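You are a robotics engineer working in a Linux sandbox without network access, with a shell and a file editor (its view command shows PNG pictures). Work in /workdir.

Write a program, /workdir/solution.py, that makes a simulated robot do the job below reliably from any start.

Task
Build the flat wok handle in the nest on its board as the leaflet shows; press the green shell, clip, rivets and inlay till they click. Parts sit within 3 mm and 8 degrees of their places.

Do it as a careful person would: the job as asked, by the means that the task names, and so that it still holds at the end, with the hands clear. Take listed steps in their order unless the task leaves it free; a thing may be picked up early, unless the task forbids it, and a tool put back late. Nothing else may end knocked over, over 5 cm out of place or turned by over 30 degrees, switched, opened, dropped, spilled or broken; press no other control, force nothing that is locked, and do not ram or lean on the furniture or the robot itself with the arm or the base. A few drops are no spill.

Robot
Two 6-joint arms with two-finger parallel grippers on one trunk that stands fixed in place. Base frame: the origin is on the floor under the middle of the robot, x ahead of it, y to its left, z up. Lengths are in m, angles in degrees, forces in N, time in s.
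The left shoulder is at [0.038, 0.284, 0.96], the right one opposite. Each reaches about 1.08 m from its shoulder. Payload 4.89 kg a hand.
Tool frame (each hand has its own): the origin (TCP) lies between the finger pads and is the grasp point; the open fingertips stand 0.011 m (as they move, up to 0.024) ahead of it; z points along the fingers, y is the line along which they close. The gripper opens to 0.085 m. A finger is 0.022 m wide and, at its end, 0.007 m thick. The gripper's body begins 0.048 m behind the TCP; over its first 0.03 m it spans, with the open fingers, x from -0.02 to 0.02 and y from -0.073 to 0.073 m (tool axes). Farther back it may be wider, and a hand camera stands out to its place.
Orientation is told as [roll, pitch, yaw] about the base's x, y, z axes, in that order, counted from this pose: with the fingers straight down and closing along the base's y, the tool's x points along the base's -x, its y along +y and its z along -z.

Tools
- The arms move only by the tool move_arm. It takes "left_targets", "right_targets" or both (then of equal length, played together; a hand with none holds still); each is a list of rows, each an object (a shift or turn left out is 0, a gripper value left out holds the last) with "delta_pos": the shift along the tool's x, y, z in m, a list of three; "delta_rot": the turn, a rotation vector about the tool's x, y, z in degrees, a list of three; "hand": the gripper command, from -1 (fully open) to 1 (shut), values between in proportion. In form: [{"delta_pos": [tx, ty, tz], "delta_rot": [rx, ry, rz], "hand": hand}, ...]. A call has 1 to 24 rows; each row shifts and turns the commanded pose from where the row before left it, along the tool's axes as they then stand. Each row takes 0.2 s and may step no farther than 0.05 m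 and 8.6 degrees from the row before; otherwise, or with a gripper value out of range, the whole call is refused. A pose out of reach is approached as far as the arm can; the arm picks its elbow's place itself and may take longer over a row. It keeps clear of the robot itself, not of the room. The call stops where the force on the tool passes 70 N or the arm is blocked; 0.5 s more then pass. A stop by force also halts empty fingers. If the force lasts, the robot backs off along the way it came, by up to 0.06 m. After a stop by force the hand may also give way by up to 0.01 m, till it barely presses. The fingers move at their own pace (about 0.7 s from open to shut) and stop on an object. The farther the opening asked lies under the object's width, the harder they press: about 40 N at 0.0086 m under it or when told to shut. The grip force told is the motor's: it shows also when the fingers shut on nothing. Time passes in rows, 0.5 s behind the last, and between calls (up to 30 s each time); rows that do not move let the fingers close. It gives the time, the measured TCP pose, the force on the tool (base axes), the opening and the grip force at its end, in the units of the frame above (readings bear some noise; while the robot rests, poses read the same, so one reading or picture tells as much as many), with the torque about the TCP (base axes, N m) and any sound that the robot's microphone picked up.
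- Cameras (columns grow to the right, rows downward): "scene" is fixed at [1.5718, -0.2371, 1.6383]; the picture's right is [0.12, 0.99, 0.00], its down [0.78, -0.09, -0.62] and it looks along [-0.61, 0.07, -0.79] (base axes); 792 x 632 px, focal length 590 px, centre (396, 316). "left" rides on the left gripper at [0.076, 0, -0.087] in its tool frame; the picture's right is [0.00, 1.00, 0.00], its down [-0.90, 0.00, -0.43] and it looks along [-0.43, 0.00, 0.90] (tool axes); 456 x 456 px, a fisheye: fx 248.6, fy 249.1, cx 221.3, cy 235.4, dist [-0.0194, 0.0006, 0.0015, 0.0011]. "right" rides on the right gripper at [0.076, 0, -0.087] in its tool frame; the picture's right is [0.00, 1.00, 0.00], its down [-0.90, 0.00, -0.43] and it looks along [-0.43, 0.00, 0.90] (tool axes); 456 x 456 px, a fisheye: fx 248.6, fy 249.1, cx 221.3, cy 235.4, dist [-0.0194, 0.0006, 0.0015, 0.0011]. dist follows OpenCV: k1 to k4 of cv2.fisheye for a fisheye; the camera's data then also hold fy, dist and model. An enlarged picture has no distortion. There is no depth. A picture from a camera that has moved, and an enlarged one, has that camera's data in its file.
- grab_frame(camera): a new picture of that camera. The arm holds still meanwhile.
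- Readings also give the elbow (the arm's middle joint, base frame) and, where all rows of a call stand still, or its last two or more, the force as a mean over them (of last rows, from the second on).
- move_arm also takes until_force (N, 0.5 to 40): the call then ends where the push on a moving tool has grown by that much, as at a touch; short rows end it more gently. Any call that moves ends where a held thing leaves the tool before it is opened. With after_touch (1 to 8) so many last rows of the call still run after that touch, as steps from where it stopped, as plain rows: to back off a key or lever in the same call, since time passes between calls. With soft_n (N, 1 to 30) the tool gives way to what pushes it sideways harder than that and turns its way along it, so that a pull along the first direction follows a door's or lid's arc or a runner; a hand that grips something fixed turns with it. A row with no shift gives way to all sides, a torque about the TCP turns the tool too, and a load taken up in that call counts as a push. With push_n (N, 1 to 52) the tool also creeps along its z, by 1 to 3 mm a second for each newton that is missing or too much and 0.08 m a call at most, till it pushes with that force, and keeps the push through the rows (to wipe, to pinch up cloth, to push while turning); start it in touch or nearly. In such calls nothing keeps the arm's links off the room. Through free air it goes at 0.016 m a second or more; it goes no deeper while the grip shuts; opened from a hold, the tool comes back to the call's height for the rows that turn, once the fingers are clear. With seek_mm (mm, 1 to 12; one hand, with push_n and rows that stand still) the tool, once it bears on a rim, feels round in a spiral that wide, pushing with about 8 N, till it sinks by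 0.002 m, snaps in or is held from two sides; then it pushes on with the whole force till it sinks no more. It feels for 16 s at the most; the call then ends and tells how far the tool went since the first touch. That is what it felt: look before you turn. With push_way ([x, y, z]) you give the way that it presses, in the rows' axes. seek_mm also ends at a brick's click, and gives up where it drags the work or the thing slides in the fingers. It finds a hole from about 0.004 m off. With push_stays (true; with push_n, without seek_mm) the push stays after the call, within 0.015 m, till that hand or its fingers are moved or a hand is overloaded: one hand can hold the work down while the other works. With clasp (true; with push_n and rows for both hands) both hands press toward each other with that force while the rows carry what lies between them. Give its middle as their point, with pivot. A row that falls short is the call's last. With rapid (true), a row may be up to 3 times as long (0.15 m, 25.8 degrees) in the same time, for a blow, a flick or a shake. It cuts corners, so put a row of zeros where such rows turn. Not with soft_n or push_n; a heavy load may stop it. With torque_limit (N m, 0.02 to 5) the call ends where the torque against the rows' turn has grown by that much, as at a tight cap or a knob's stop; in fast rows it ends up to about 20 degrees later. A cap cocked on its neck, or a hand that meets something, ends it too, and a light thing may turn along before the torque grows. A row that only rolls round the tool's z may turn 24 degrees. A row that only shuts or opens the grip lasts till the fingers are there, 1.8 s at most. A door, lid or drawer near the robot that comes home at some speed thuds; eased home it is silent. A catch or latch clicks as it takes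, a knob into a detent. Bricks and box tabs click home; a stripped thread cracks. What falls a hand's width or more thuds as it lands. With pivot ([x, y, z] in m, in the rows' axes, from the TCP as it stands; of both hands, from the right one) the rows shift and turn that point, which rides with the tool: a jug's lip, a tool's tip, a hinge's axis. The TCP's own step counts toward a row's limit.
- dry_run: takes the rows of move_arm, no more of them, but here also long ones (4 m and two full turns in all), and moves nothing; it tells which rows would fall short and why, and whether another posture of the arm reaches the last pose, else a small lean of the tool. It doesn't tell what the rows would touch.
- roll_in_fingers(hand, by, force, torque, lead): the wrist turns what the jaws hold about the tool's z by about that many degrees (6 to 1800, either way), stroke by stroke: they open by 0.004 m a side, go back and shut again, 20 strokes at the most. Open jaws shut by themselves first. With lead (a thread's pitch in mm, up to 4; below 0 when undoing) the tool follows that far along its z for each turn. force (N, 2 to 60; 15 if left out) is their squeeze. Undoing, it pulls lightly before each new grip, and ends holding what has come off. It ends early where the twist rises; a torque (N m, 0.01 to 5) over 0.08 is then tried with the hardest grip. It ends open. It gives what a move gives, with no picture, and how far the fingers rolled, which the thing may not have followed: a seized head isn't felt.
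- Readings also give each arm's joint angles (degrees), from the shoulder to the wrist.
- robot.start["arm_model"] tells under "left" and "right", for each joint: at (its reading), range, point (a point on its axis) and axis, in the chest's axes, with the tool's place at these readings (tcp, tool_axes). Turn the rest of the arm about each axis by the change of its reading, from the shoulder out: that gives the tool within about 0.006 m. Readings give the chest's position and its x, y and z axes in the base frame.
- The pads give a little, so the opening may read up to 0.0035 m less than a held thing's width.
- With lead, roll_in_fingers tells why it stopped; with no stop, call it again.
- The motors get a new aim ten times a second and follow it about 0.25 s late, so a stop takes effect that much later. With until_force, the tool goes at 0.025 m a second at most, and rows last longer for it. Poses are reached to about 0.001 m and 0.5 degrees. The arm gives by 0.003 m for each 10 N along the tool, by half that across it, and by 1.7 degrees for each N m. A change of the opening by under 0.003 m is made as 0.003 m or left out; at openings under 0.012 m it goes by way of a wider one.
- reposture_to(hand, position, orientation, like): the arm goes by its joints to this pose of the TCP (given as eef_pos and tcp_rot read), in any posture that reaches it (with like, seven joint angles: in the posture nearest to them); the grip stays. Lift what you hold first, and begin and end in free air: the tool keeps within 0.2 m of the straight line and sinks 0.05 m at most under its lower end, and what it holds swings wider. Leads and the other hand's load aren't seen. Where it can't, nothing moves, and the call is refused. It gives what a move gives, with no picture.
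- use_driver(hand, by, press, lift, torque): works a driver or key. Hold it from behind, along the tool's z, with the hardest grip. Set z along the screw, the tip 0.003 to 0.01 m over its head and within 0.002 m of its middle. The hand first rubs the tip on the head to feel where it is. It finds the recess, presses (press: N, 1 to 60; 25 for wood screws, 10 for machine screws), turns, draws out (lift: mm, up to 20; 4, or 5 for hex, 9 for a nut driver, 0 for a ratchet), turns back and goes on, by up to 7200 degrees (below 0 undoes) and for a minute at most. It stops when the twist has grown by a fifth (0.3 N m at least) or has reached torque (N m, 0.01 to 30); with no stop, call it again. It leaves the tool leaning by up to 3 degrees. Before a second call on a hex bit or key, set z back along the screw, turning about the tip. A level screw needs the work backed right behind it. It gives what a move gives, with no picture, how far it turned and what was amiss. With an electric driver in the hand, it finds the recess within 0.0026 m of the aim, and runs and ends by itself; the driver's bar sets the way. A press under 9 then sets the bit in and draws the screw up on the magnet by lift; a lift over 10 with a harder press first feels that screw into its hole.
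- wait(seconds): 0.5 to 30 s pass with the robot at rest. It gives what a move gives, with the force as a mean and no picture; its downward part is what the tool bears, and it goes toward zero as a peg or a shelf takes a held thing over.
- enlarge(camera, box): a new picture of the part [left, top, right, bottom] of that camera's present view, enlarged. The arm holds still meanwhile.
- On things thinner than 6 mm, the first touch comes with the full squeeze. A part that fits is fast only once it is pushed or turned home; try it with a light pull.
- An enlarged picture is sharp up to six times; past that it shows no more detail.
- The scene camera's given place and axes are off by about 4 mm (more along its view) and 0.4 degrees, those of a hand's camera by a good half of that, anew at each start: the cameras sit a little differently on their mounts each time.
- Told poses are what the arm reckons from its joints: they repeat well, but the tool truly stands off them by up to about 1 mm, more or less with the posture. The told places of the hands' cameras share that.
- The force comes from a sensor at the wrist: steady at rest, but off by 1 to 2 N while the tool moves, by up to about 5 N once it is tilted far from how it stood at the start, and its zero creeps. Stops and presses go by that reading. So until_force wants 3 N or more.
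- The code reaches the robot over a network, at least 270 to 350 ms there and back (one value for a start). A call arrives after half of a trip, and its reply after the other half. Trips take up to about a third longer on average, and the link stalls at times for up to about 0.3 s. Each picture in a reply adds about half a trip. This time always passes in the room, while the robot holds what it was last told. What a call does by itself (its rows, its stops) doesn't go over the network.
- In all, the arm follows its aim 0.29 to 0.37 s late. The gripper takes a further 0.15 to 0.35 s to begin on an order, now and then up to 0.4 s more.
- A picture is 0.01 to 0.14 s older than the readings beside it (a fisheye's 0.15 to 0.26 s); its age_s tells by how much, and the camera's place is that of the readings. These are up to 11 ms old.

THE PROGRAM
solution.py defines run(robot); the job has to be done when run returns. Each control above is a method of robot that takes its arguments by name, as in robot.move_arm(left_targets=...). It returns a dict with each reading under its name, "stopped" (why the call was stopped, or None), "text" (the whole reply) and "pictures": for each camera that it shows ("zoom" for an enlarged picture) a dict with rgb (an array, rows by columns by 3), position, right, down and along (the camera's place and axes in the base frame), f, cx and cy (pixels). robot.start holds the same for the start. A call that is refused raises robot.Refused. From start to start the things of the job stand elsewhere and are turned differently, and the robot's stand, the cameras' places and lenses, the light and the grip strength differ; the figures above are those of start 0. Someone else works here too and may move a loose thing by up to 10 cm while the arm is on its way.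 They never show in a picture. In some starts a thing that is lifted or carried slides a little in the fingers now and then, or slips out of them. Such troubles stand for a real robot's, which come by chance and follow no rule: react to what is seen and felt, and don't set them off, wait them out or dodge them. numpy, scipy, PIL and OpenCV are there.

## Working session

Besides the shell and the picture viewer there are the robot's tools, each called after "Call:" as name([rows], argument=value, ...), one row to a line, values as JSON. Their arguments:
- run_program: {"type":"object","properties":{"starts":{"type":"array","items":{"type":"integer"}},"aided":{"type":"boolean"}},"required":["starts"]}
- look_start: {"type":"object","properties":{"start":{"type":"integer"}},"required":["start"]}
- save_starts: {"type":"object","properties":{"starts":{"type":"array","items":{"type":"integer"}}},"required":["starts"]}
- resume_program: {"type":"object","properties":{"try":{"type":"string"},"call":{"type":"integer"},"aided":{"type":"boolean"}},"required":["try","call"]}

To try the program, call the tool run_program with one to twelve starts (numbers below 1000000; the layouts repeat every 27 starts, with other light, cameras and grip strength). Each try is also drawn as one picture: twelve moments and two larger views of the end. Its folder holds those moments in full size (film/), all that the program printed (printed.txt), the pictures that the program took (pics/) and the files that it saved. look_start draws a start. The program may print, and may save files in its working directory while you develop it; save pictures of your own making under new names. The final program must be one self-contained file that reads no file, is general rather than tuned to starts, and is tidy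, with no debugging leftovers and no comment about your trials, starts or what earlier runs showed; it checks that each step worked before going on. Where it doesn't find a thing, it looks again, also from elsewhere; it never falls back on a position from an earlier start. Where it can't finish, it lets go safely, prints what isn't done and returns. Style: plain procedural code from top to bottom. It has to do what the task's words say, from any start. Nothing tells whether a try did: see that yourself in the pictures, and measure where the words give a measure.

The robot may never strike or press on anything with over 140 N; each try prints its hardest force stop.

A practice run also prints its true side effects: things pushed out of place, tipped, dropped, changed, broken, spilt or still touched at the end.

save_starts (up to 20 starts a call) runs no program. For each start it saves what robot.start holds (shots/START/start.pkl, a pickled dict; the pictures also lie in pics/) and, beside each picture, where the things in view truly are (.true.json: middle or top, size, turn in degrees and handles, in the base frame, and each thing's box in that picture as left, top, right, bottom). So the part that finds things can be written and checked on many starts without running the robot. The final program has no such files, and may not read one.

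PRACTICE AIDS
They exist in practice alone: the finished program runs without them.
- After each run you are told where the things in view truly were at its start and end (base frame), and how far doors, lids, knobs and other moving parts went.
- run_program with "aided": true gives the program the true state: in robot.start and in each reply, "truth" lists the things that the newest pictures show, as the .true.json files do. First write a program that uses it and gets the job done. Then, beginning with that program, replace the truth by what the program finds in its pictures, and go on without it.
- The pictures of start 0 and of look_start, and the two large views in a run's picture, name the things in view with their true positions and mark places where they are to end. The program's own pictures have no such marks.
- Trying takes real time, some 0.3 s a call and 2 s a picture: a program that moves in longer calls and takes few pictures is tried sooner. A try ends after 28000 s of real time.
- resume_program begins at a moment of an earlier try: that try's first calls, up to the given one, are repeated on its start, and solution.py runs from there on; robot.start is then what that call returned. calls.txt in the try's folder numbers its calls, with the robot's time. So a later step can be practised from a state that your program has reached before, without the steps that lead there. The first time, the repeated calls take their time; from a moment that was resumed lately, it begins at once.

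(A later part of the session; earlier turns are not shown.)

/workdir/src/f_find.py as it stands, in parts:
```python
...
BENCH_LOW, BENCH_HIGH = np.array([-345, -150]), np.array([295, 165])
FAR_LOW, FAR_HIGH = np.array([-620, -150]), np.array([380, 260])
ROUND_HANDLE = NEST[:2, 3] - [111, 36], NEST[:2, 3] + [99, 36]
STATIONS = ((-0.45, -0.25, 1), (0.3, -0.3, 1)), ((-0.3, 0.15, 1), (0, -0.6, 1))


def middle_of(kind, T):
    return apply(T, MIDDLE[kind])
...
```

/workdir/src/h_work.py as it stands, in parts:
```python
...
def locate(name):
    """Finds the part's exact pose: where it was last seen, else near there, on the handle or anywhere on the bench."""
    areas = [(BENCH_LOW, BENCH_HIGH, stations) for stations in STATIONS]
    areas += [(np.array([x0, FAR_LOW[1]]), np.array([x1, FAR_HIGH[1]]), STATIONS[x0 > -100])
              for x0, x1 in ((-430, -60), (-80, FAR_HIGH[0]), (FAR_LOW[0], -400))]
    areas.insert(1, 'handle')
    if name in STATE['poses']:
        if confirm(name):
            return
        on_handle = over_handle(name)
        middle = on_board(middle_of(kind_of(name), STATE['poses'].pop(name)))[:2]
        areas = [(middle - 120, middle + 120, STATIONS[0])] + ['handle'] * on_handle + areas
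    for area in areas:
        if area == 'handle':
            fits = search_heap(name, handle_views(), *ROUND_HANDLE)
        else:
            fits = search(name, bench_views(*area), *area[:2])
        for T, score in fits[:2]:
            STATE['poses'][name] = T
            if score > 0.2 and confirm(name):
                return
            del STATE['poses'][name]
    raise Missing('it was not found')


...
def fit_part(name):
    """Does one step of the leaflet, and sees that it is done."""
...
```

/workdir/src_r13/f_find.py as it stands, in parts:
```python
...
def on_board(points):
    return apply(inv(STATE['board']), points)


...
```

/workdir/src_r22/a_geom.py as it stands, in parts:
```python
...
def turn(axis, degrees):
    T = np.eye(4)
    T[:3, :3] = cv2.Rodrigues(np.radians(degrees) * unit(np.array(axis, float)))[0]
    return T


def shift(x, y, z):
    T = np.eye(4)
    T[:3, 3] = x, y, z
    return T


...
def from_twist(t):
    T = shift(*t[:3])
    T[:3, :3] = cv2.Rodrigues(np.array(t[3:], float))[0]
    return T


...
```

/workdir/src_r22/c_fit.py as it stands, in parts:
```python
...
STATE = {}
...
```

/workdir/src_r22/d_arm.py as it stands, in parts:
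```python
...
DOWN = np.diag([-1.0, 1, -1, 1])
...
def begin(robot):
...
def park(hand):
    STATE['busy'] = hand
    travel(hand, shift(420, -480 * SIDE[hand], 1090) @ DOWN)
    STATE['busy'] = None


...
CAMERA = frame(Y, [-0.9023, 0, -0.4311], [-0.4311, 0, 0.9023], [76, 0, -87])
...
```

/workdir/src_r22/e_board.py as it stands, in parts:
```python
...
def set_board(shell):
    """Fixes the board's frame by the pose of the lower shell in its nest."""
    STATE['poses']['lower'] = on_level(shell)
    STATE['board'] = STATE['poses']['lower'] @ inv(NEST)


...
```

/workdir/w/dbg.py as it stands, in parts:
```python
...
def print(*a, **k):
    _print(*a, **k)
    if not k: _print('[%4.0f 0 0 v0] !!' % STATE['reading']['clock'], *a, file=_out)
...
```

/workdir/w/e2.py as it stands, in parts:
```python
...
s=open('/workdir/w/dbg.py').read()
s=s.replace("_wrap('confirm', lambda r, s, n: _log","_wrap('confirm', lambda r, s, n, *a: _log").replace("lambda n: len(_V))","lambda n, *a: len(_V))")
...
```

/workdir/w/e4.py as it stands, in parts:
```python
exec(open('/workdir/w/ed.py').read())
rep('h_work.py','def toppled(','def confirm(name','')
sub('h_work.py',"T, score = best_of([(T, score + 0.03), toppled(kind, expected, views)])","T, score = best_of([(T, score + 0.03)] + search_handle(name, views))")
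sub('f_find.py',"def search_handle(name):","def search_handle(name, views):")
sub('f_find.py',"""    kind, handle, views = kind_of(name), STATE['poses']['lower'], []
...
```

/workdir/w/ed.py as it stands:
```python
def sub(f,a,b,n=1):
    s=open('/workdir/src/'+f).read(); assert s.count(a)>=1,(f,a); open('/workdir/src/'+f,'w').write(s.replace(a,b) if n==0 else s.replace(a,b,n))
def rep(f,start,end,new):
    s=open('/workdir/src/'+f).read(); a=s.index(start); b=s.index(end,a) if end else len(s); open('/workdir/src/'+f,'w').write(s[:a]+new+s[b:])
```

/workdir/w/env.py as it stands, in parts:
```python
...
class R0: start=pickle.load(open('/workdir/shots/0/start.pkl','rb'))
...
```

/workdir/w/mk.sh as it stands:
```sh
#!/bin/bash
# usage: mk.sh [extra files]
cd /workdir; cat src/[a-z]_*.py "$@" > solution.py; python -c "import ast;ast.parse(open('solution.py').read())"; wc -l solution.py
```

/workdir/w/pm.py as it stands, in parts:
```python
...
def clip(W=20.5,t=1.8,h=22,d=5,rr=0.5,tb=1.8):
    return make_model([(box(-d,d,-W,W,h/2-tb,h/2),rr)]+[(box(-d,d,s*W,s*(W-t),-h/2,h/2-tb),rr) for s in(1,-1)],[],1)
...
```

Call:
run_program(starts=[310,311,312,313,314,315,316,317,318])

```text
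start 310: the program crashed; ended at 69 s after 36 calls; force stops 0; side effects: none; picture: runs/024_start310/film.png
truly, at the start (base frame, m): bracket tang middle [0.799, -0.06, 0.772], turned -172.0 degrees; white heat block middle [0.68, 0.045, 0.765], turned 58.0 degrees; balance block middle [0.786, 0.036, 0.766], turned 78.0 degrees; brass hole liner middle [0.892, -0.048, 0.769], turned -28.0 degrees; green upper shell middle [0.953, -0.185, 0.767], turned 123.0 degrees; steel neck clip middle [0.63, 0.077, 0.762], turned 117.0 degrees; black push rivet middle [0.586, 0.001, 0.765], turned 107.0 degrees; black push rivet middle [0.975, -0.106, 0.765], turned -85.0 degrees; red grip inlay middle [0.643, -0.021, 0.771], turned -45.0 degrees; wok handle middle [0.744, 0.376, 0.759], turned -39.0 degrees; black lower shell middle [0.873, -0.216, 0.766], turned -45.0 degrees; handle parts board middle [0.817, -0.095, 0.759], turned -45.0 degrees; ring-handled wok middle [0.706, 0.587, 0.825], turned -23.0 degrees; speckled riveted wok middle [0.722, 0.577, 0.806], turned -21.0 degrees; speckled wok middle [0.947, 0.237, 0.794], turned -29.0 degrees
truly, at the end (base frame, m): bracket tang middle [0.799, -0.06, 0.772], turned -172.0 degrees; white heat block middle [0.68, 0.045, 0.765], turned 58.0 degrees; balance block middle [0.786, 0.036, 0.766], turned 78.0 degrees; brass hole liner middle [0.892, -0.048, 0.769], turned -28.0 degrees; green upper shell middle [0.953, -0.185, 0.767], turned 123.0 degrees; steel neck clip middle [0.63, 0.077, 0.762], turned 117.0 degrees; black push rivet middle [0.586, 0.001, 0.765], turned 107.0 degrees; black push rivet middle [0.975, -0.106, 0.765], turned -85.0 degrees; red grip inlay middle [0.643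, -0.021, 0.771], turned -45.0 degrees; black lower shell middle [0.873, -0.216, 0.766], turned -45.0 degrees; handle parts board middle [0.817, -0.095, 0.759], turned -45.0 degrees; eye bolt middle [1.086, -0.053, 0.791], turned -45.0 degrees; eye bolt middle [1.115, -0.07, 0.796], turned -45.0 degrees; eye bolt middle [1.089, -0.026, 0.77], turned -45.0 degrees; tie rod end cap middle [1.162, -0.07, 0.794], slid to -0.0 (shut 0.0, open 0.08); handle tie rod middle [1.181, -0.051, 0.794], turned -46.0 degrees
truly, parts that move: tie rod end cap slides from 0 (shut) to 80 (open) mm: -0 at the start, -0 to -0 on the way, -0 at the end
done 0
Traceback (most recent call last):
  File "solution.py", line 2061, in run
    try: _run(robot)
         ~~~~^^^^^^^
  File "solution.py", line 1974, in run
    fit_part(name)
    ~~~~~~~~^^^^^^
  File "solution.py", line 2005, in new
    r = old(*a, **k)
  File "solution.py", line 1935, in fit_part
    locate(name)
    ~~~~~~^^^^^^
  File "solution.py", line 1544, in locate
    areas += [(np.array([x0, FAR_LOW[1]]), np.array([x1, FAR_HIGH[1]]), STATIONS[x0 > -100])
                                                                        ~~~~~~~~^^^^^^^^^^^
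TypeError: tuple indices must be integers or slices, not numpy.bool

start 311: the program crashed; ended at 67 s after 36 calls; force stops 0; side effects: none; picture: runs/024_start311/film.png
truly, at the start (base frame, m): bracket tang middle [0.785, 0.028, 0.772], turned -45.0 degrees; white heat block middle [0.671, 0.146, 0.765], turned -66.0 degrees; balance block middle [0.643, -0.066, 0.766], turned 145.0 degrees; brass hole liner middle [0.747, -0.066, 0.769], turned -109.0 degrees; green upper shell middle [0.912, -0.106, 0.767], turned -45.0 degrees; steel neck clip middle [0.886, -0.155, 0.764], turned 72.0 degrees; black push rivet middle [0.82, -0.1, 0.765], turned -137.0 degrees; black push rivet middle [0.747, 0.081, 0.765], turned -169.0 degrees; red grip inlay middle [0.608, 0.014, 0.771], turned -45.0 degrees; wok handle middle [0.708, 0.412, 0.759], turned -39.0 degrees; speckled wok middle [0.911, 0.272, 0.794], turned -29.0 degrees; screwdriver middle [0.894, 0.297, 0.773], turned 51.0 degrees; ring-handled wok middle [0.671, 0.623, 0.825], turned -23.0 degrees; speckled riveted wok middle [0.687, 0.612, 0.806], turned -21.0 degrees; handle parts board middle [0.781, -0.06, 0.759], turned -45.0 degrees
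truly, at the end (base frame, m): bracket tang middle [0.785, 0.028, 0.772], turned -45.0 degrees; white heat block middle [0.671, 0.146, 0.765], turned -66.0 degrees; balance block middle [0.643, -0.066, 0.766], turned 145.0 degrees; brass hole liner middle [0.747, -0.066, 0.769], turned -109.0 degrees; green upper shell middle [0.912, -0.106, 0.767], turned -45.0 degrees; steel neck clip middle [0.886, -0.155, 0.764], turned 72.0 degrees; black push rivet middle [0.82, -0.1, 0.765], turned -137.0 degrees; black push rivet middle [0.747, 0.081, 0.765], turned -169.0 degrees; red grip inlay middle [0.608, 0.014, 0.771], turned -45.0 degrees; black lower shell middle [0.838, -0.18, 0.766], turned -45.0 degrees; handle parts board middle [0.781, -0.06, 0.759], turned -45.0 degrees; eye bolt middle [1.05, -0.017, 0.791], turned -45.0 degrees; eye bolt middle [1.079, -0.035, 0.796], turned -45.0 degrees; eye bolt middle [1.053, 0.009, 0.77], turned -45.0 degrees; tie rod end cap middle [1.127, -0.034, 0.794], slid to -0.0 (shut 0.0, open 0.08); eye bolt middle [1.104, -0.033, 0.77], turned -45.0 degrees
truly, parts that move: tie rod end cap slides from 0 (shut) to 80 (open) mm: -0 at the start, -0 to -0 on the way, -0 at the end
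done 0
Traceback (most recent call last):
  File "solution.py", line 2061, in run
    try: _run(robot)
         ~~~~^^^^^^^
  File "solution.py", line 1974, in run
    fit_part(name)
    ~~~~~~~~^^^^^^
  File "solution.py", line 2005, in new
    r = old(*a, **k)
  File "solution.py", line 1935, in fit_part
    locate(name)
    ~~~~~~^^^^^^
  File "solution.py", line 1544, in locate
    areas += [(np.array([x0, FAR_LOW[1]]), np.array([x1, FAR_HIGH[1]]), STATIONS[x0 > -100])
                                                                        ~~~~~~~~^^^^^^^^^^^
TypeError: tuple indices must be integers or slices, not numpy.bool

start 312: the program crashed; ended at 69 s after 36 calls; force stops 0; side effects: none; picture: runs/024_start312/film.png
truly, at the start (base frame, m): bracket tang middle [0.65, 0.098, 0.772], turned 109.0 degrees; white heat block middle [0.786, 0.062, 0.765], turned 180.0 degrees; balance block middle [0.495, 0.17, 0.762], turned 6.0 degrees; brass hole liner middle [0.827, -0.112, 0.769], turned -133.0 degrees; green upper shell middle [0.9, -0.09, 0.767], turned -47.0 degrees; steel neck clip middle [0.593, 0.24, 0.764], turned 141.0 degrees; black push rivet middle [0.71, 0.036, 0.765], turned -96.0 degrees; black push rivet middle [0.5, 0.039, 0.755], turned 70.0 degrees; red grip inlay middle [0.537, 0.085, 0.771], turned -45.0 degrees; black lower shell middle [0.767, -0.11, 0.766], turned -45.0 degrees; handle parts board middle [0.711, 0.011, 0.759], turned -45.0 degrees; wok handle middle [0.638, 0.482, 0.759], turned -39.0 degrees; speckled wok middle [0.841, 0.343, 0.794], turned -29.0 degrees; screwdriver middle [0.823, 0.367, 0.773], turned 51.0 degrees
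truly, at the end (base frame, m): bracket tang middle [0.65, 0.098, 0.772], turned 109.0 degrees; white heat block middle [0.786, 0.062, 0.765], turned 180.0 degrees; balance block middle [0.495, 0.17, 0.762], turned 6.0 degrees; brass hole liner middle [0.827, -0.112, 0.769], turned -133.0 degrees; green upper shell middle [0.9, -0.09, 0.767], turned -47.0 degrees; steel neck clip middle [0.593, 0.24, 0.764], turned 141.0 degrees; black push rivet middle [0.71, 0.036, 0.765], turned -96.0 degrees; black push rivet middle [0.5, 0.039, 0.755], turned 70.0 degrees; red grip inlay middle [0.537, 0.085, 0.771], turned -45.0 degrees; black lower shell middle [0.767, -0.11, 0.766], turned -45.0 degrees; handle parts board middle [0.711, 0.011, 0.759], turned -45.0 degrees; wok handle middle [0.638, 0.482, 0.759], turned -39.0 degrees; eye bolt middle [0.98, 0.053, 0.791], turned -45.0 degrees; eye bolt middle [1.009, 0.036, 0.796], turned -45.0 degrees; eye bolt middle [0.983, 0.08, 0.77], turned -45.0 degrees; ring-handled wok middle [0.6, 0.693, 0.825], turned -23.0 degrees
done 0
Traceback (most recent call last):
  File "solution.py", line 2061, in run
    try: _run(robot)
         ~~~~^^^^^^^
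  File "solution.py", line 1974, in run
    fit_part(name)
    ~~~~~~~~^^^^^^
  File "solution.py", line 2005, in new
    r = old(*a, **k)
  File "solution.py", line 1935, in fit_part
    locate(name)
    ~~~~~~^^^^^^
  File "solution.py", line 1544, in locate
    areas += [(np.array([x0, FAR_LOW[1]]), np.array([x1, FAR_HIGH[1]]), STATIONS[x0 > -100])
                                                                        ~~~~~~~~^^^^^^^^^^^
TypeError: tuple indices must be integers or slices, not numpy.bool

start 313: the program crashed; ended at 70 s after 36 calls; force stops 0; side effects: none; picture: runs/024_start313/film.png
truly, at the start (base frame, m): bracket tang middle [0.747, 0.144, 0.772], turned -133.0 degrees; white heat block middle [0.673, 0.205, 0.765], turned 136.0 degrees; balance block middle [0.807, 0.047, 0.766], turned -33.0 degrees; brass hole liner middle [0.703, 0.278, 0.769], turned -32.0 degrees; green upper shell middle [0.948, 0.0, 0.767], turned -45.0 degrees; steel neck clip middle [0.73, 0.011, 0.764], turned -134.0 degrees; black push rivet middle [0.784, -0.071, 0.765], turned 90.0 degrees; black push rivet middle [0.759, 0.213, 0.765], turned -135.0 degrees; red grip inlay middle [0.643, 0.12, 0.771], turned -45.0 degrees; wok handle middle [0.744, 0.518, 0.759], turned -39.0 degrees; black lower shell middle [0.873, -0.074, 0.766], turned -45.0 degrees
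truly, at the end (base frame, m): bracket tang middle [0.747, 0.144, 0.772], turned -133.0 degrees; white heat block middle [0.673, 0.205, 0.765], turned 136.0 degrees; balance block middle [0.807, 0.047, 0.766], turned -33.0 degrees; brass hole liner middle [0.703, 0.278, 0.769], turned -32.0 degrees; green upper shell middle [0.948, 0.0, 0.767], turned -45.0 degrees; steel neck clip middle [0.73, 0.011, 0.764], turned -134.0 degrees; black push rivet middle [0.784, -0.071, 0.765], turned 90.0 degrees; black push rivet middle [0.759, 0.213, 0.765], turned -135.0 degrees; red grip inlay middle [0.643, 0.12, 0.771], turned -45.0 degrees; black lower shell middle [0.873, -0.074, 0.766], turned -45.0 degrees; handle parts board middle [0.817, 0.046, 0.759], turned -45.0 degrees; eye bolt middle [1.086, 0.089, 0.791], turned -45.0 degrees; eye bolt middle [1.115, 0.072, 0.796], turned -45.0 degrees; eye bolt middle [1.089, 0.116, 0.77], turned -45.0 degrees
truly, parts that move: tie rod end cap slides from 0 (shut) to 80 (open) mm: -0 at the start, -0 to -0 on the way, -0 at the end
done 0
Traceback (most recent call last):
  File "solution.py", line 2061, in run
    try: _run(robot)
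         ~~~~^^^^^^^
  File "solution.py", line 1974, in run
    fit_part(name)
    ~~~~~~~~^^^^^^
  File "solution.py", line 2005, in new
    r = old(*a, **k)
  File "solution.py", line 1935, in fit_part
    locate(name)
    ~~~~~~^^^^^^
  File "solution.py", line 1544, in locate
    areas += [(np.array([x0, FAR_LOW[1]]), np.array([x1, FAR_HIGH[1]]), STATIONS[x0 > -100])
                                                                        ~~~~~~~~^^^^^^^^^^^
TypeError: tuple indices must be integers or slices, not numpy.bool

start 314: the program crashed; ended at 71 s after 36 calls; force stops 0; side effects: none; picture: runs/024_start314/film.png
truly, at the start (base frame, m): bracket tang middle [0.794, 0.012, 0.772], turned -133.0 degrees; white heat block middle [0.722, 0.121, 0.765], turned -109.0 degrees; balance block middle [0.716, 0.015, 0.766], turned -128.0 degrees; brass hole liner middle [0.774, -0.174, 0.769], turned 175.0 degrees; green upper shell middle [0.945, -0.114, 0.767], turned -139.0 degrees; steel neck clip middle [0.862, -0.062, 0.764], turned -64.0 degrees; black push rivet middle [0.924, -0.202, 0.765], turned 52.0 degrees; black push rivet middle [0.992, -0.164, 0.765], turned 100.0 degrees; red grip inlay middle [0.643, -0.021, 0.771], turned -45.0 degrees; wok handle middle [0.744, 0.376, 0.759], turned -39.0 degrees; black lower shell middle [0.873, -0.216, 0.766], turned -45.0 degrees
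truly, at the end (base frame, m): bracket tang middle [0.794, 0.012, 0.772], turned -133.0 degrees; white heat block middle [0.722, 0.121, 0.765], turned -109.0 degrees; balance block middle [0.716, 0.015, 0.766], turned -128.0 degrees; brass hole liner middle [0.774, -0.174, 0.769], turned 175.0 degrees; green upper shell middle [0.945, -0.114, 0.767], turned -139.0 degrees; steel neck clip middle [0.862, -0.062, 0.764], turned -64.0 degrees; black push rivet middle [0.924, -0.202, 0.765], turned 52.0 degrees; black push rivet middle [0.992, -0.164, 0.765], turned 100.0 degrees; red grip inlay middle [0.643, -0.021, 0.771], turned -45.0 degrees; black lower shell middle [0.873, -0.216, 0.766], turned -45.0 degrees; handle parts board middle [0.817, -0.095, 0.759], turned -45.0 degrees; eye bolt middle [1.086, -0.053, 0.791], turned -45.0 degrees; eye bolt middle [1.115, -0.07, 0.796], turned -45.0 degrees; eye bolt middle [1.089, -0.026, 0.77], turned -45.0 degrees; tie rod end cap middle [1.162, -0.07, 0.794], slid to -0.0 (shut 0.0, open 0.08); handle tie rod middle [1.181, -0.051, 0.794], turned -46.0 degrees
truly, parts that move: tie rod end cap slides from 0 (shut) to 80 (open) mm: -0 at the start, -0 to -0 on the way, -0 at the end
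done 0
Traceback (most recent call last):
  File "solution.py", line 2061, in run
    try: _run(robot)
         ~~~~^^^^^^^
  File "solution.py", line 1974, in run
    fit_part(name)
    ~~~~~~~~^^^^^^
  File "solution.py", line 2005, in new
    r = old(*a, **k)
  File "solution.py", line 1935, in fit_part
    locate(name)
    ~~~~~~^^^^^^
  File "solution.py", line 1544, in locate
    areas += [(np.array([x0, FAR_LOW[1]]), np.array([x1, FAR_HIGH[1]]), STATIONS[x0 > -100])
                                                                        ~~~~~~~~^^^^^^^^^^^
TypeError: tuple indices must be integers or slices, not numpy.bool

start 315: the program crashed; ended at 75 s after 36 calls; force stops 0; side effects: none; picture: runs/024_start315/film.png
truly, at the start (base frame, m): bracket tang middle [0.769, 0.047, 0.772], turned 170.0 degrees; white heat block middle [0.734, 0.117, 0.765], turned 43.0 degrees; balance block middle [0.686, -0.117, 0.766], turned -133.0 degrees; brass hole liner middle [0.828, -0.078, 0.769], turned 118.0 degrees; green upper shell middle [0.92, -0.142, 0.767], turned 134.0 degrees; steel neck clip middle [0.763, -0.168, 0.764], turned -57.0 degrees; black push rivet middle [0.967, -0.111, 0.765], turned -161.0 degrees; black push rivet middle [0.691, -0.013, 0.765], turned 118.0 degrees; red grip inlay middle [0.643, -0.021, 0.771], turned -45.0 degrees; black lower shell middle [0.873, -0.216, 0.766], turned -45.0 degrees; wok handle middle [0.744, 0.376, 0.759], turned -39.0 degrees; handle parts board middle [0.817, -0.095, 0.759], turned -45.0 degrees; nut middle [0.848, 0.272, 0.753], turned -58.0 degrees
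truly, at the end (base frame, m): bracket tang middle [0.769, 0.047, 0.772], turned 170.0 degrees; white heat block middle [0.734, 0.117, 0.765], turned 43.0 degrees; balance block middle [0.686, -0.117, 0.766], turned -133.0 degrees; brass hole liner middle [0.828, -0.078, 0.769], turned 118.0 degrees; green upper shell middle [0.92, -0.142, 0.767], turned 134.0 degrees; steel neck clip middle [0.763, -0.168, 0.764], turned -57.0 degrees; black push rivet middle [0.967, -0.111, 0.765], turned -161.0 degrees; black push rivet middle [0.691, -0.013, 0.765], turned 118.0 degrees; red grip inlay middle [0.643, -0.021, 0.771], turned -45.0 degrees; black lower shell middle [0.873, -0.216, 0.766], turned -45.0 degrees; handle parts board middle [0.817, -0.095, 0.759], turned -45.0 degrees; eye bolt middle [1.086, -0.053, 0.791], turned -45.0 degrees; eye bolt middle [1.115, -0.07, 0.796], turned -45.0 degrees; eye bolt middle [1.089, -0.026, 0.77], turned -45.0 degrees; tie rod end cap middle [1.162, -0.07, 0.794], slid to -0.0 (shut 0.0, open 0.08); handle tie rod middle [1.181, -0.051, 0.794], turned -46.0 degrees
truly, parts that move: tie rod end cap slides from 0 (shut) to 80 (open) mm: -0 at the start, -0 to -0 on the way, -0 at the end
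done 0
Traceback (most recent call last):
  File "solution.py", line 2061, in run
    try: _run(robot)
         ~~~~^^^^^^^
  File "solution.py", line 1974, in run
    fit_part(name)
    ~~~~~~~~^^^^^^
  File "solution.py", line 2005, in new
    r = old(*a, **k)
  File "solution.py", line 1935, in fit_part
    locate(name)
    ~~~~~~^^^^^^
  File "solution.py", line 1544, in locate
    areas += [(np.array([x0, FAR_LOW[1]]), np.array([x1, FAR_HIGH[1]]), STATIONS[x0 > -100])
                                                                        ~~~~~~~~^^^^^^^^^^^
TypeError: tuple indices must be integers or slices, not numpy.bool

start 316: the program crashed; ended at 70 s after 36 calls; force stops 0; side effects: none; picture: runs/024_start316/film.png
truly, at the start (base frame, m): bracket tang middle [0.804, 0.004, 0.772], turned 29.0 degrees; white heat block middle [0.675, 0.096, 0.765], turned 40.0 degrees; balance block middle [0.928, -0.032, 0.762], turned 50.0 degrees; brass hole liner middle [0.685, 0.183, 0.769], turned 129.0 degrees; green upper shell middle [0.912, -0.106, 0.767], turned -45.0 degrees; steel neck clip middle [0.559, 0.002, 0.764], turned -143.0 degrees; black push rivet middle [0.641, -0.03, 0.765], turned -124.0 degrees; black push rivet middle [0.75, -0.07, 0.765], turned -100.0 degrees; red grip inlay middle [0.608, 0.014, 0.771], turned -45.0 degrees; wok handle middle [0.708, 0.412, 0.759], turned -39.0 degrees; speckled wok middle [0.911, 0.272, 0.794], turned -29.0 degrees; screwdriver middle [0.894, 0.297, 0.773], turned 51.0 degrees; handle parts board middle [0.781, -0.06, 0.759], turned -45.0 degrees
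truly, at the end (base frame, m): bracket tang middle [0.804, 0.004, 0.772], turned 29.0 degrees; white heat block middle [0.675, 0.096, 0.765], turned 40.0 degrees; balance block middle [0.928, -0.032, 0.762], turned 50.0 degrees; brass hole liner middle [0.685, 0.183, 0.769], turned 129.0 degrees; green upper shell middle [0.912, -0.106, 0.767], turned -45.0 degrees; steel neck clip middle [0.559, 0.002, 0.764], turned -143.0 degrees; black push rivet middle [0.641, -0.03, 0.765], turned -124.0 degrees; black push rivet middle [0.75, -0.07, 0.765], turned -100.0 degrees; red grip inlay middle [0.608, 0.014, 0.771], turned -45.0 degrees; black lower shell middle [0.838, -0.18, 0.766], turned -45.0 degrees; handle parts board middle [0.781, -0.06, 0.759], turned -45.0 degrees; eye bolt middle [1.05, -0.017, 0.791], turned -45.0 degrees; eye bolt middle [1.079, -0.035, 0.796], turned -45.0 degrees; eye bolt middle [1.053, 0.009, 0.77], turned -45.0 degrees; tie rod end cap middle [1.127, -0.034, 0.794], slid to -0.0 (shut 0.0, open 0.08); handle tie rod middle [1.146, -0.016, 0.794], turned -46.0 degrees
truly, parts that move: tie rod end cap slides from 0 (shut) to 80 (open) mm: -0 at the start, -0 to -0 on the way, -0 at the end
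done 0
Traceback (most recent call last):
  File "solution.py", line 2061, in run
    try: _run(robot)
         ~~~~^^^^^^^
  File "solution.py", line 1974, in run
    fit_part(name)
    ~~~~~~~~^^^^^^
  File "solution.py", line 2005, in new
    r = old(*a, **k)
  File "solution.py", line 1935, in fit_part
    locate(name)
    ~~~~~~^^^^^^
  File "solution.py", line 1544, in locate
    areas += [(np.array([x0, FAR_LOW[1]]), np.array([x1, FAR_HIGH[1]]), STATIONS[x0 > -100])
                                                                        ~~~~~~~~^^^^^^^^^^^
TypeError: tuple indices must be integers or slices, not numpy.bool

start 317: the program crashed; ended at 70 s after 36 calls; force stops 0; side effects: none; picture: runs/024_start317/film.png
truly, at the start (base frame, m): bracket tang middle [0.734, 0.036, 0.772], turned -36.0 degrees; white heat block middle [0.626, 0.117, 0.765], turned -45.0 degrees; balance block middle [0.558, 0.076, 0.766], turned 97.0 degrees; brass hole liner middle [0.575, 0.153, 0.769], turned 154.0 degrees; green upper shell middle [0.855, -0.145, 0.767], turned 137.0 degrees; steel neck clip middle [0.878, -0.062, 0.76], turned 85.0 degrees; black push rivet middle [0.838, -0.002, 0.758], turned 120.0 degrees; black push rivet middle [0.664, -0.165, 0.765], turned -16.0 degrees; red grip inlay middle [0.537, 0.014, 0.771], turned -45.0 degrees; black lower shell middle [0.767, -0.18, 0.766], turned -45.0 degrees; handle parts board middle [0.711, -0.06, 0.759], turned -45.0 degrees; wok handle middle [0.638, 0.412, 0.759], turned -39.0 degrees; flat handle leaflet middle [1.048, -0.409, 0.883], turned -43.0 degrees; speckled wok middle [0.841, 0.272, 0.794], turned -29.0 degrees
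truly, at the end (base frame, m): bracket tang middle [0.734, 0.036, 0.772], turned -36.0 degrees; white heat block middle [0.626, 0.117, 0.765], turned -45.0 degrees; balance block middle [0.558, 0.076, 0.766], turned 97.0 degrees; brass hole liner middle [0.575, 0.153, 0.769], turned 154.0 degrees; green upper shell middle [0.855, -0.145, 0.767], turned 137.0 degrees; steel neck clip middle [0.878, -0.062, 0.76], turned 85.0 degrees; black push rivet middle [0.838, -0.002, 0.758], turned 120.0 degrees; black push rivet middle [0.664, -0.165, 0.765], turned -16.0 degrees; red grip inlay middle [0.537, 0.014, 0.771], turned -45.0 degrees; black lower shell middle [0.767, -0.18, 0.766], turned -45.0 degrees; handle parts board middle [0.711, -0.06, 0.759], turned -45.0 degrees; eye bolt middle [0.98, -0.017, 0.791], turned -45.0 degrees; ring-handled wok middle [0.6, 0.623, 0.825], turned -23.0 degrees; wok handle middle [0.638, 0.412, 0.759], turned -39.0 degrees; eye bolt middle [1.009, -0.035, 0.796], turned -45.0 degrees; speckled riveted wok middle [0.616, 0.612, 0.806], turned -21.0 degrees
truly, parts that move: tie rod end cap slides from 0 (shut) to 80 (open) mm: -0 at the start, -0 to -0 on the way, -0 at the end
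done 0
Traceback (most recent call last):
  File "solution.py", line 2061, in run
    try: _run(robot)
         ~~~~^^^^^^^
  File "solution.py", line 1974, in run
    fit_part(name)
    ~~~~~~~~^^^^^^
  File "solution.py", line 2005, in new
    r = old(*a, **k)
  File "solution.py", line 1935, in fit_part
    locate(name)
    ~~~~~~^^^^^^
  File "solution.py", line 1544, in locate
    areas += [(np.array([x0, FAR_LOW[1]]), np.array([x1, FAR_HIGH[1]]), STATIONS[x0 > -100])
                                                                        ~~~~~~~~^^^^^^^^^^^
TypeError: tuple indices must be integers or slices, not numpy.bool

start 318: the program crashed; ended at 68 s after 36 calls; force stops 0; side effects: none; picture: runs/024_start318/film.png
truly, at the start (base frame, m): bracket tang middle [0.623, 0.169, 0.772], turned 108.0 degrees; white heat block middle [0.67, 0.243, 0.765], turned 62.0 degrees; balance block middle [0.639, -0.016, 0.762], turned 134.0 degrees; brass hole liner middle [0.75, 0.059, 0.769], turned -87.0 degrees; green upper shell middle [0.867, 0.023, 0.767], turned 139.0 degrees; steel neck clip middle [0.571, 0.23, 0.76], turned -173.0 degrees; black push rivet middle [0.722, 0.223, 0.765], turned -173.0 degrees; black push rivet middle [0.799, 0.111, 0.765], turned -125.0 degrees; red grip inlay middle [0.573, 0.12, 0.771], turned -45.0 degrees; speckled wok middle [0.876, 0.379, 0.794], turned -29.0 degrees; wok handle middle [0.673, 0.518, 0.759], turned -39.0 degrees; screwdriver middle [0.858, 0.403, 0.773], turned 51.0 degrees; handle parts board middle [0.746, 0.046, 0.759], turned -45.0 degrees; patterned rag middle [0.957, 0.218, 0.752], its own corners [[0.919, 0.161, 0.755], [0.898, 0.191, 0.753], [0.992, 0.273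, 0.753], [1.014, 0.243, 0.755]], 41% lying open; black lower shell middle [0.803, -0.074, 0.766], turned -45.0 degrees; ring-handled wok middle [0.635, 0.729, 0.825], turned -23.0 degrees
truly, at the end (base frame, m): bracket tang middle [0.623, 0.169, 0.772], turned 108.0 degrees; white heat block middle [0.67, 0.243, 0.765], turned 62.0 degrees; balance block middle [0.639, -0.016, 0.762], turned 134.0 degrees; brass hole liner middle [0.75, 0.059, 0.769], turned -87.0 degrees; green upper shell middle [0.867, 0.023, 0.767], turned 139.0 degrees; steel neck clip middle [0.571, 0.23, 0.76], turned -173.0 degrees; black push rivet middle [0.722, 0.223, 0.765], turned -173.0 degrees; black push rivet middle [0.799, 0.111, 0.765], turned -125.0 degrees; red grip inlay middle [0.573, 0.12, 0.771], turned -45.0 degrees; black lower shell middle [0.803, -0.074, 0.766], turned -45.0 degrees; handle parts board middle [0.746, 0.046, 0.759], turned -45.0 degrees; eye bolt middle [1.015, 0.089, 0.791], turned -45.0 degrees; eye bolt middle [1.044, 0.071, 0.796], turned -45.0 degrees; wok handle middle [0.673, 0.518, 0.759], turned -39.0 degrees; eye bolt middle [1.018, 0.116, 0.77], turned -45.0 degrees; tie rod end cap middle [1.091, 0.072, 0.794], slid to -0.0 (shut 0.0, open 0.08)
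truly, parts that move: tie rod end cap slides from 0 (shut) to 80 (open) mm: -0 at the start, -0 to -0 on the way, -0 at the end
done 0
Traceback (most recent call last):
  File "solution.py", line 2061, in run
    try: _run(robot)
         ~~~~^^^^^^^
  File "solution.py", line 1974, in run
    fit_part(name)
    ~~~~~~~~^^^^^^
  File "solution.py", line 2005, in new
    r = old(*a, **k)
  File "solution.py", line 1935, in fit_part
    locate(name)
    ~~~~~~^^^^^^
  File "solution.py", line 1544, in locate
    areas += [(np.array([x0, FAR_LOW[1]]), np.array([x1, FAR_HIGH[1]]), STATIONS[x0 > -100])
                                                                        ~~~~~~~~^^^^^^^^^^^
TypeError: tuple indices must be integers or slices, not numpy.bool
```

```bash
cd /workdir && python - <<'P'
exec(open('w/ed.py').read())
rep('h_work.py',"    areas = [(BENCH_LOW, BENCH_HIGH, stations) for stations in STATIONS]","    if name in STATE['poses']:","""    areas = [(BENCH_LOW, BENCH_HIGH, STATIONS[0]), 'handle', (BENCH_LOW, BENCH_HIGH, STATIONS[1]), *FAR_AREAS]
""")
sub('f_find.py',"""((-0.3, 0.15, 1), (0, -0.6, 1))
""","""((-0.3, 0.15, 1), (0, -0.6, 1))
FAR_AREAS = [(np.array([x0, FAR_LOW[1]]), np.array([x1, FAR_HIGH[1]]), STATIONS[k])
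             for x0, x1, k in ((-430, -60, 0), (-80, FAR_HIGH[0], 1), (FAR_LOW[0], -400, 0))]
""")
P
cat > w/mock.py <<'P'
# a robot that moves as told and shows plain wood: exercises the search paths
exec(open('/workdir/w/show.py').read().split("if __name__")[0])
class Mock:
    class Refused(Exception): pass
    def __init__(s):
        s.start=R0.start; s.r={k:v for k,v in s.start.items() if k!='pictures'}; s.r.update(stopped=None,text=''); s.n=0
    def T(s,h):
        T=shift(*1000*np.array(s.r[h+'_eef_pos'])); T[:3,:3]=Rotation.from_euler('xyz',s.r[h+'_tcp_rot'],degrees=True).as_matrix(); return T@DOWN
    def move_arm(s,left_targets=None,right_targets=None,**o):
        h='left' if left_targets else 'right'; T=s.T(h); s.n+=1
        assert 1<=len(left_targets or right_targets)<=24
        for row in left_targets or right_targets:
            p,r=np.array(row.get('delta_pos',[0,0,0])),np.array(row.get('delta_rot',[0,0,0]))
            assert np.linalg.norm(p)<=.05 and np.linalg.norm(r)<=8.6
            T=T@from_twist(np.r_[1000*p,np.radians(r)])
            if 'hand' in row: s.r[h+'_width']=(1-row['hand'])/2*.0852
        s.r=dict(s.r); s.r[h+'_eef_pos']=(T[:3,3]/1000).tolist(); s.r[h+'_tcp_rot']=Rotation.from_matrix((T@DOWN)[:3,:3]).as_euler('xyz',degrees=True).tolist()
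        return s.r
    def enlarge(s,camera,box):
        C=s.T(camera)@CAMERA; s.n+=1
        rgb=np.uint8(np.clip(np.random.default_rng(s.n).normal([195,177,142],2,(456,456,3)),0,255))
        rgb[200:215,200:215]=30; rgb[100:130,300:340]=(190,40,50); rgb[300:330,100:140]=235
        return dict(s.r,pictures={'zoom':{'rgb':rgb,'position':C[:3,3]/1000,'right':C[:3,0],'down':C[:3,1],'along':C[:3,2],'f':500,'cx':228,'cy':228}})
if __name__=='__main__':
    _look=look_from
    def look_from(hand,target,toward,distance,**o):
        _look(hand,target,toward,distance,**o)
        if distance==430: e=(STATE['aim'][hand]@CAMERA)[:3,3]; print('  ',hand,on_board(target)[:2].round(),(on_board(e)-on_board(target)).round(),end='')
    for xy in ((873,-216),(873,-74),(732,-145),(803,-74),(908,-180)):
        begin(Mock()); park('left'); set_board(shift(*xy,759)@turn(Z,-45)); STATE['poses']['rivet 1']=STATE['board']@shift(-80,0,6)@turn(Y,94)
        t=time.time()
        try: locate('rivet 1'); print('found?')
        except Trouble as e: print('\n',xy,e,round(time.time()-t))
    begin(Mock()); set_board(shift(803,-145,759)@turn(Z,-45)); park('left')
    for n in ('inlay','white'):
        STATE['poses'][n]=STATE['board']@shift(-80,0,6)
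        try: fit_part(n)
        except Trouble as e: print(e)
P
timeout 560 python w/mock.py
```

```text
   right [-81.  -0.] [-151. -102.  390.]   right [-81.  -0.] [  96. -104.  406.]   right [-25.   7.] [-151. -102.  390.]   right [-25.   7.] [  96. -104.  406.]   right [-25.   7.] [-107.  -29.  415.]   right [-25.   7.] [  26. -206.  377.]   right [-245.   55.] [-151. -102.  390.]   right [-245.   55.] [  96. -104.  406.]   right [150.  55.] [-208.  -56.  372.]   right [150.  55.] [ -26. -206.  377.]   left [-510.   55.] [-151. -102.  390.]   left [-510.   55.] [106. -88. 407.]
 (873, -216) it was not found 18
   right [-81.   0.] [-151. -102.  390.]   right [-81.   0.] [ 106. -126.  397.]   right [-25.   8.] [-151. -102.  390.]   right [-25.   8.] [  95. -159.  388.]   right [-25.   8.] [-147.  -71.  398.]   right [-25.   8.] [  26. -206.  377.]   left [-245.   55.] [-151. -102.  390.]   left [-245.   55.] [106. -88. 407.]   right [150.  55.] [-180. -108.  375.]   right [150.  55.] [ -26. -206.  377.]   left [-510.   55.] [-151. -102.  390.]   left [-510.   55.] [106. -88. 407.]
 (873, -74) it was not found 20
   right [-81.  -0.] [-151. -102.  390.]   right [-81.  -0.] [106. -88. 407.]   right [-25.   7.] [-151. -102.  390.]   right [-25.   7.] [106. -88. 407.]   right [-25.   7.] [-124.    0.  412.]   right [-25.   7.] [  26. -206.  377.]   left [-245.   55.] [-151. -102.  390.]   left [-245.   55.] [106. -88. 407.]   right [150.  55.] [-107.  -29.  415.]   right [150.  55.] [  26. -206.  377.]   left [-510.   55.] [-151. -102.  390.]   left [-510.   55.] [106. -88. 407.]
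 (732, -145) it was not found 44
   right [-81.   0.] [-151. -102.  390.]   right [-81.   0.] [  96. -104.  406.]   right [-25.   8.] [-151. -102.  390.]   right [-25.   8.] [  96. -104.  406.]   right [-25.   8.] [-91. -57. 416.]   right [-25.   8.] [  26. -206.  377.]   left [-245.   55.] [-151. -102.  390.]   left [-245.   55.] [106. -88. 407.]   right [150.  55.] [-197.  -53.  379.]   right [150.  55.] [  26. -206.  377.]   left [-510.   55.] [-151. -102.  390.]   left [-510.   55.] [106. -88. 407.]
 (803, -74) it was not found 37
   right [-81.  -0.] [-151. -102.  390.]   right [-81.  -0.] [  96. -104.  406.]   right [-25.   8.] [-151. -102.  390.]   right [-25.   8.] [  95. -159.  388.]   right [-25.   8.] [-91. -57. 416.]   right [-25.   8.] [  26. -206.  377.]   left [-245.   55.] [-151. -102.  390.]   left [-245.   55.] [  96. -104.  406.]   right [150.  55.] [-192.  -84.  376.]   right [150.  55.] [ -26. -206.  377.]   left [-510.   55.] [-151. -102.  390.]   left [-510.   55.] [106. -88. 407.]
 (908, -180) it was not found 20
   right [-80.  -0.] [-151. -102.  390.]   right [-80.  -0.] [106. -88. 407.]   right [-25.   8.] [-151. -102.  390.]   right [-25.   8.] [  96. -104.  406.]   right [-25.   8.] [-107.  -29.  415.]   right [-25.   8.] [  26. -206.  377.]   left [-245.   55.] [-151. -102.  390.]   left [-245.   55.] [106. -88. 407.]   right [150.  55.] [-91. -57. 416.]   right [150.  55.] [  26. -206.  377.]   left [-510.   55.] [-151. -102.  390.]   left [-510.   55.] [106. -88. 407.]The red grip inlay: it was not found.
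   right [-25.   8.] [-151. -102.  390.]   right [-25.   8.] [  96. -104.  406.]   right [-25.   8.] [-107.  -29.  415.]   right [-25.   8.] [  26. -206.  377.]   left [-245.   55.] [-151. -102.  390.]   left [-245.   55.] [106. -88. 407.]   right [150.  55.] [-91. -57. 416.]   right [150.  55.] [  26. -206.  377.]   left [-510.   55.] [-151. -102.  390.]   left [-510.   55.] [106. -88. 407.]The red grip inlay: it was not found.
   right [-25.   8.] [-151. -102.  390.]   right [-25.   8.] [  96. -104.  406.]   right [-25.   8.] [-151. -102.  390.]   right [-25.   8.] [  96. -104.  406.]   right [-25.   8.] [-107.  -29.  415.]   right [-25.   8.] [  26. -206.  377.]   left [-245.   55.] [-151. -102.  390.]   left [-245.   55.] [106. -88. 407.]   right [150.  55.] [-91. -57. 416.]   right [150.  55.] [  26. -206.  377.]   left [-510.   55.] [-151. -102.  390.]   left [-510.   55.] [106. -88. 407.]The red grip inlay: it was not found.
the red grip inlay could not be fitted
   right [-80.  -0.] [-151. -102.  390.]   right [-80.  -0.] [106. -88. 407.]   right [-25.   8.] [-151. -102.  390.]   right [-25.   8.] [  96. -104.  406.]   right [-25.   8.] [-107.  -29.  415.]   right [-25.   8.] [  26. -206.  377.]   left [-245.   55.] [-151. -102.  390.]   left [-245.   55.] [106. -88. 407.]   right [150.  55.] [-91. -57. 416.]   right [150.  55.] [  26. -206.  377.]   left [-510.   55.] [-151. -102.  390.]   left [-510.   55.] [106. -88. 407.]The white heat block: it was not found.
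   right [-25.   8.] [-151. -102.  390.]   right [-25.   8.] [  96. -104.  406.]   right [-25.   8.] [-107.  -29.  415.]   right [-25.   8.] [  26. -206.  377.]   left [-245.   55.] [-151. -102.  390.]   left [-245.   55.] [106. -88. 407.]   right [150.  55.] [-91. -57. 416.]   right [150.  55.] [  26. -206.  377.]   left [-510.   55.] [-151. -102.  390.]   left [-510.   55.] [106. -88. 407.]The white heat block: it was not found.
   right [-25.   8.] [-151. -102.  390.]   right [-25.   8.] [  96. -104.  406.]   right [-25.   8.] [-151. -102.  390.]   right [-25.   8.] [  96. -104.  406.]   right [-25.   8.] [-107.  -29.  415.]   right [-25.   8.] [  26. -206.  377.]   left [-245.   55.] [-151. -102.  390.]   left [-245.   55.] [106. -88. 407.]   right [150.  55.] [-91. -57. 416.]   right [150.  55.] [  26. -206.  377.]   left [-510.   55.] [-151. -102.  390.]   left [-510.   55.] [106. -88. 407.]The white heat block: it was not found.
the white heat block could not be fitted
```

```bash
cd /workdir && awk 'length>120' src/*.py; w/mk.sh w/dbg.py
```

```text
2064 solution.py
```

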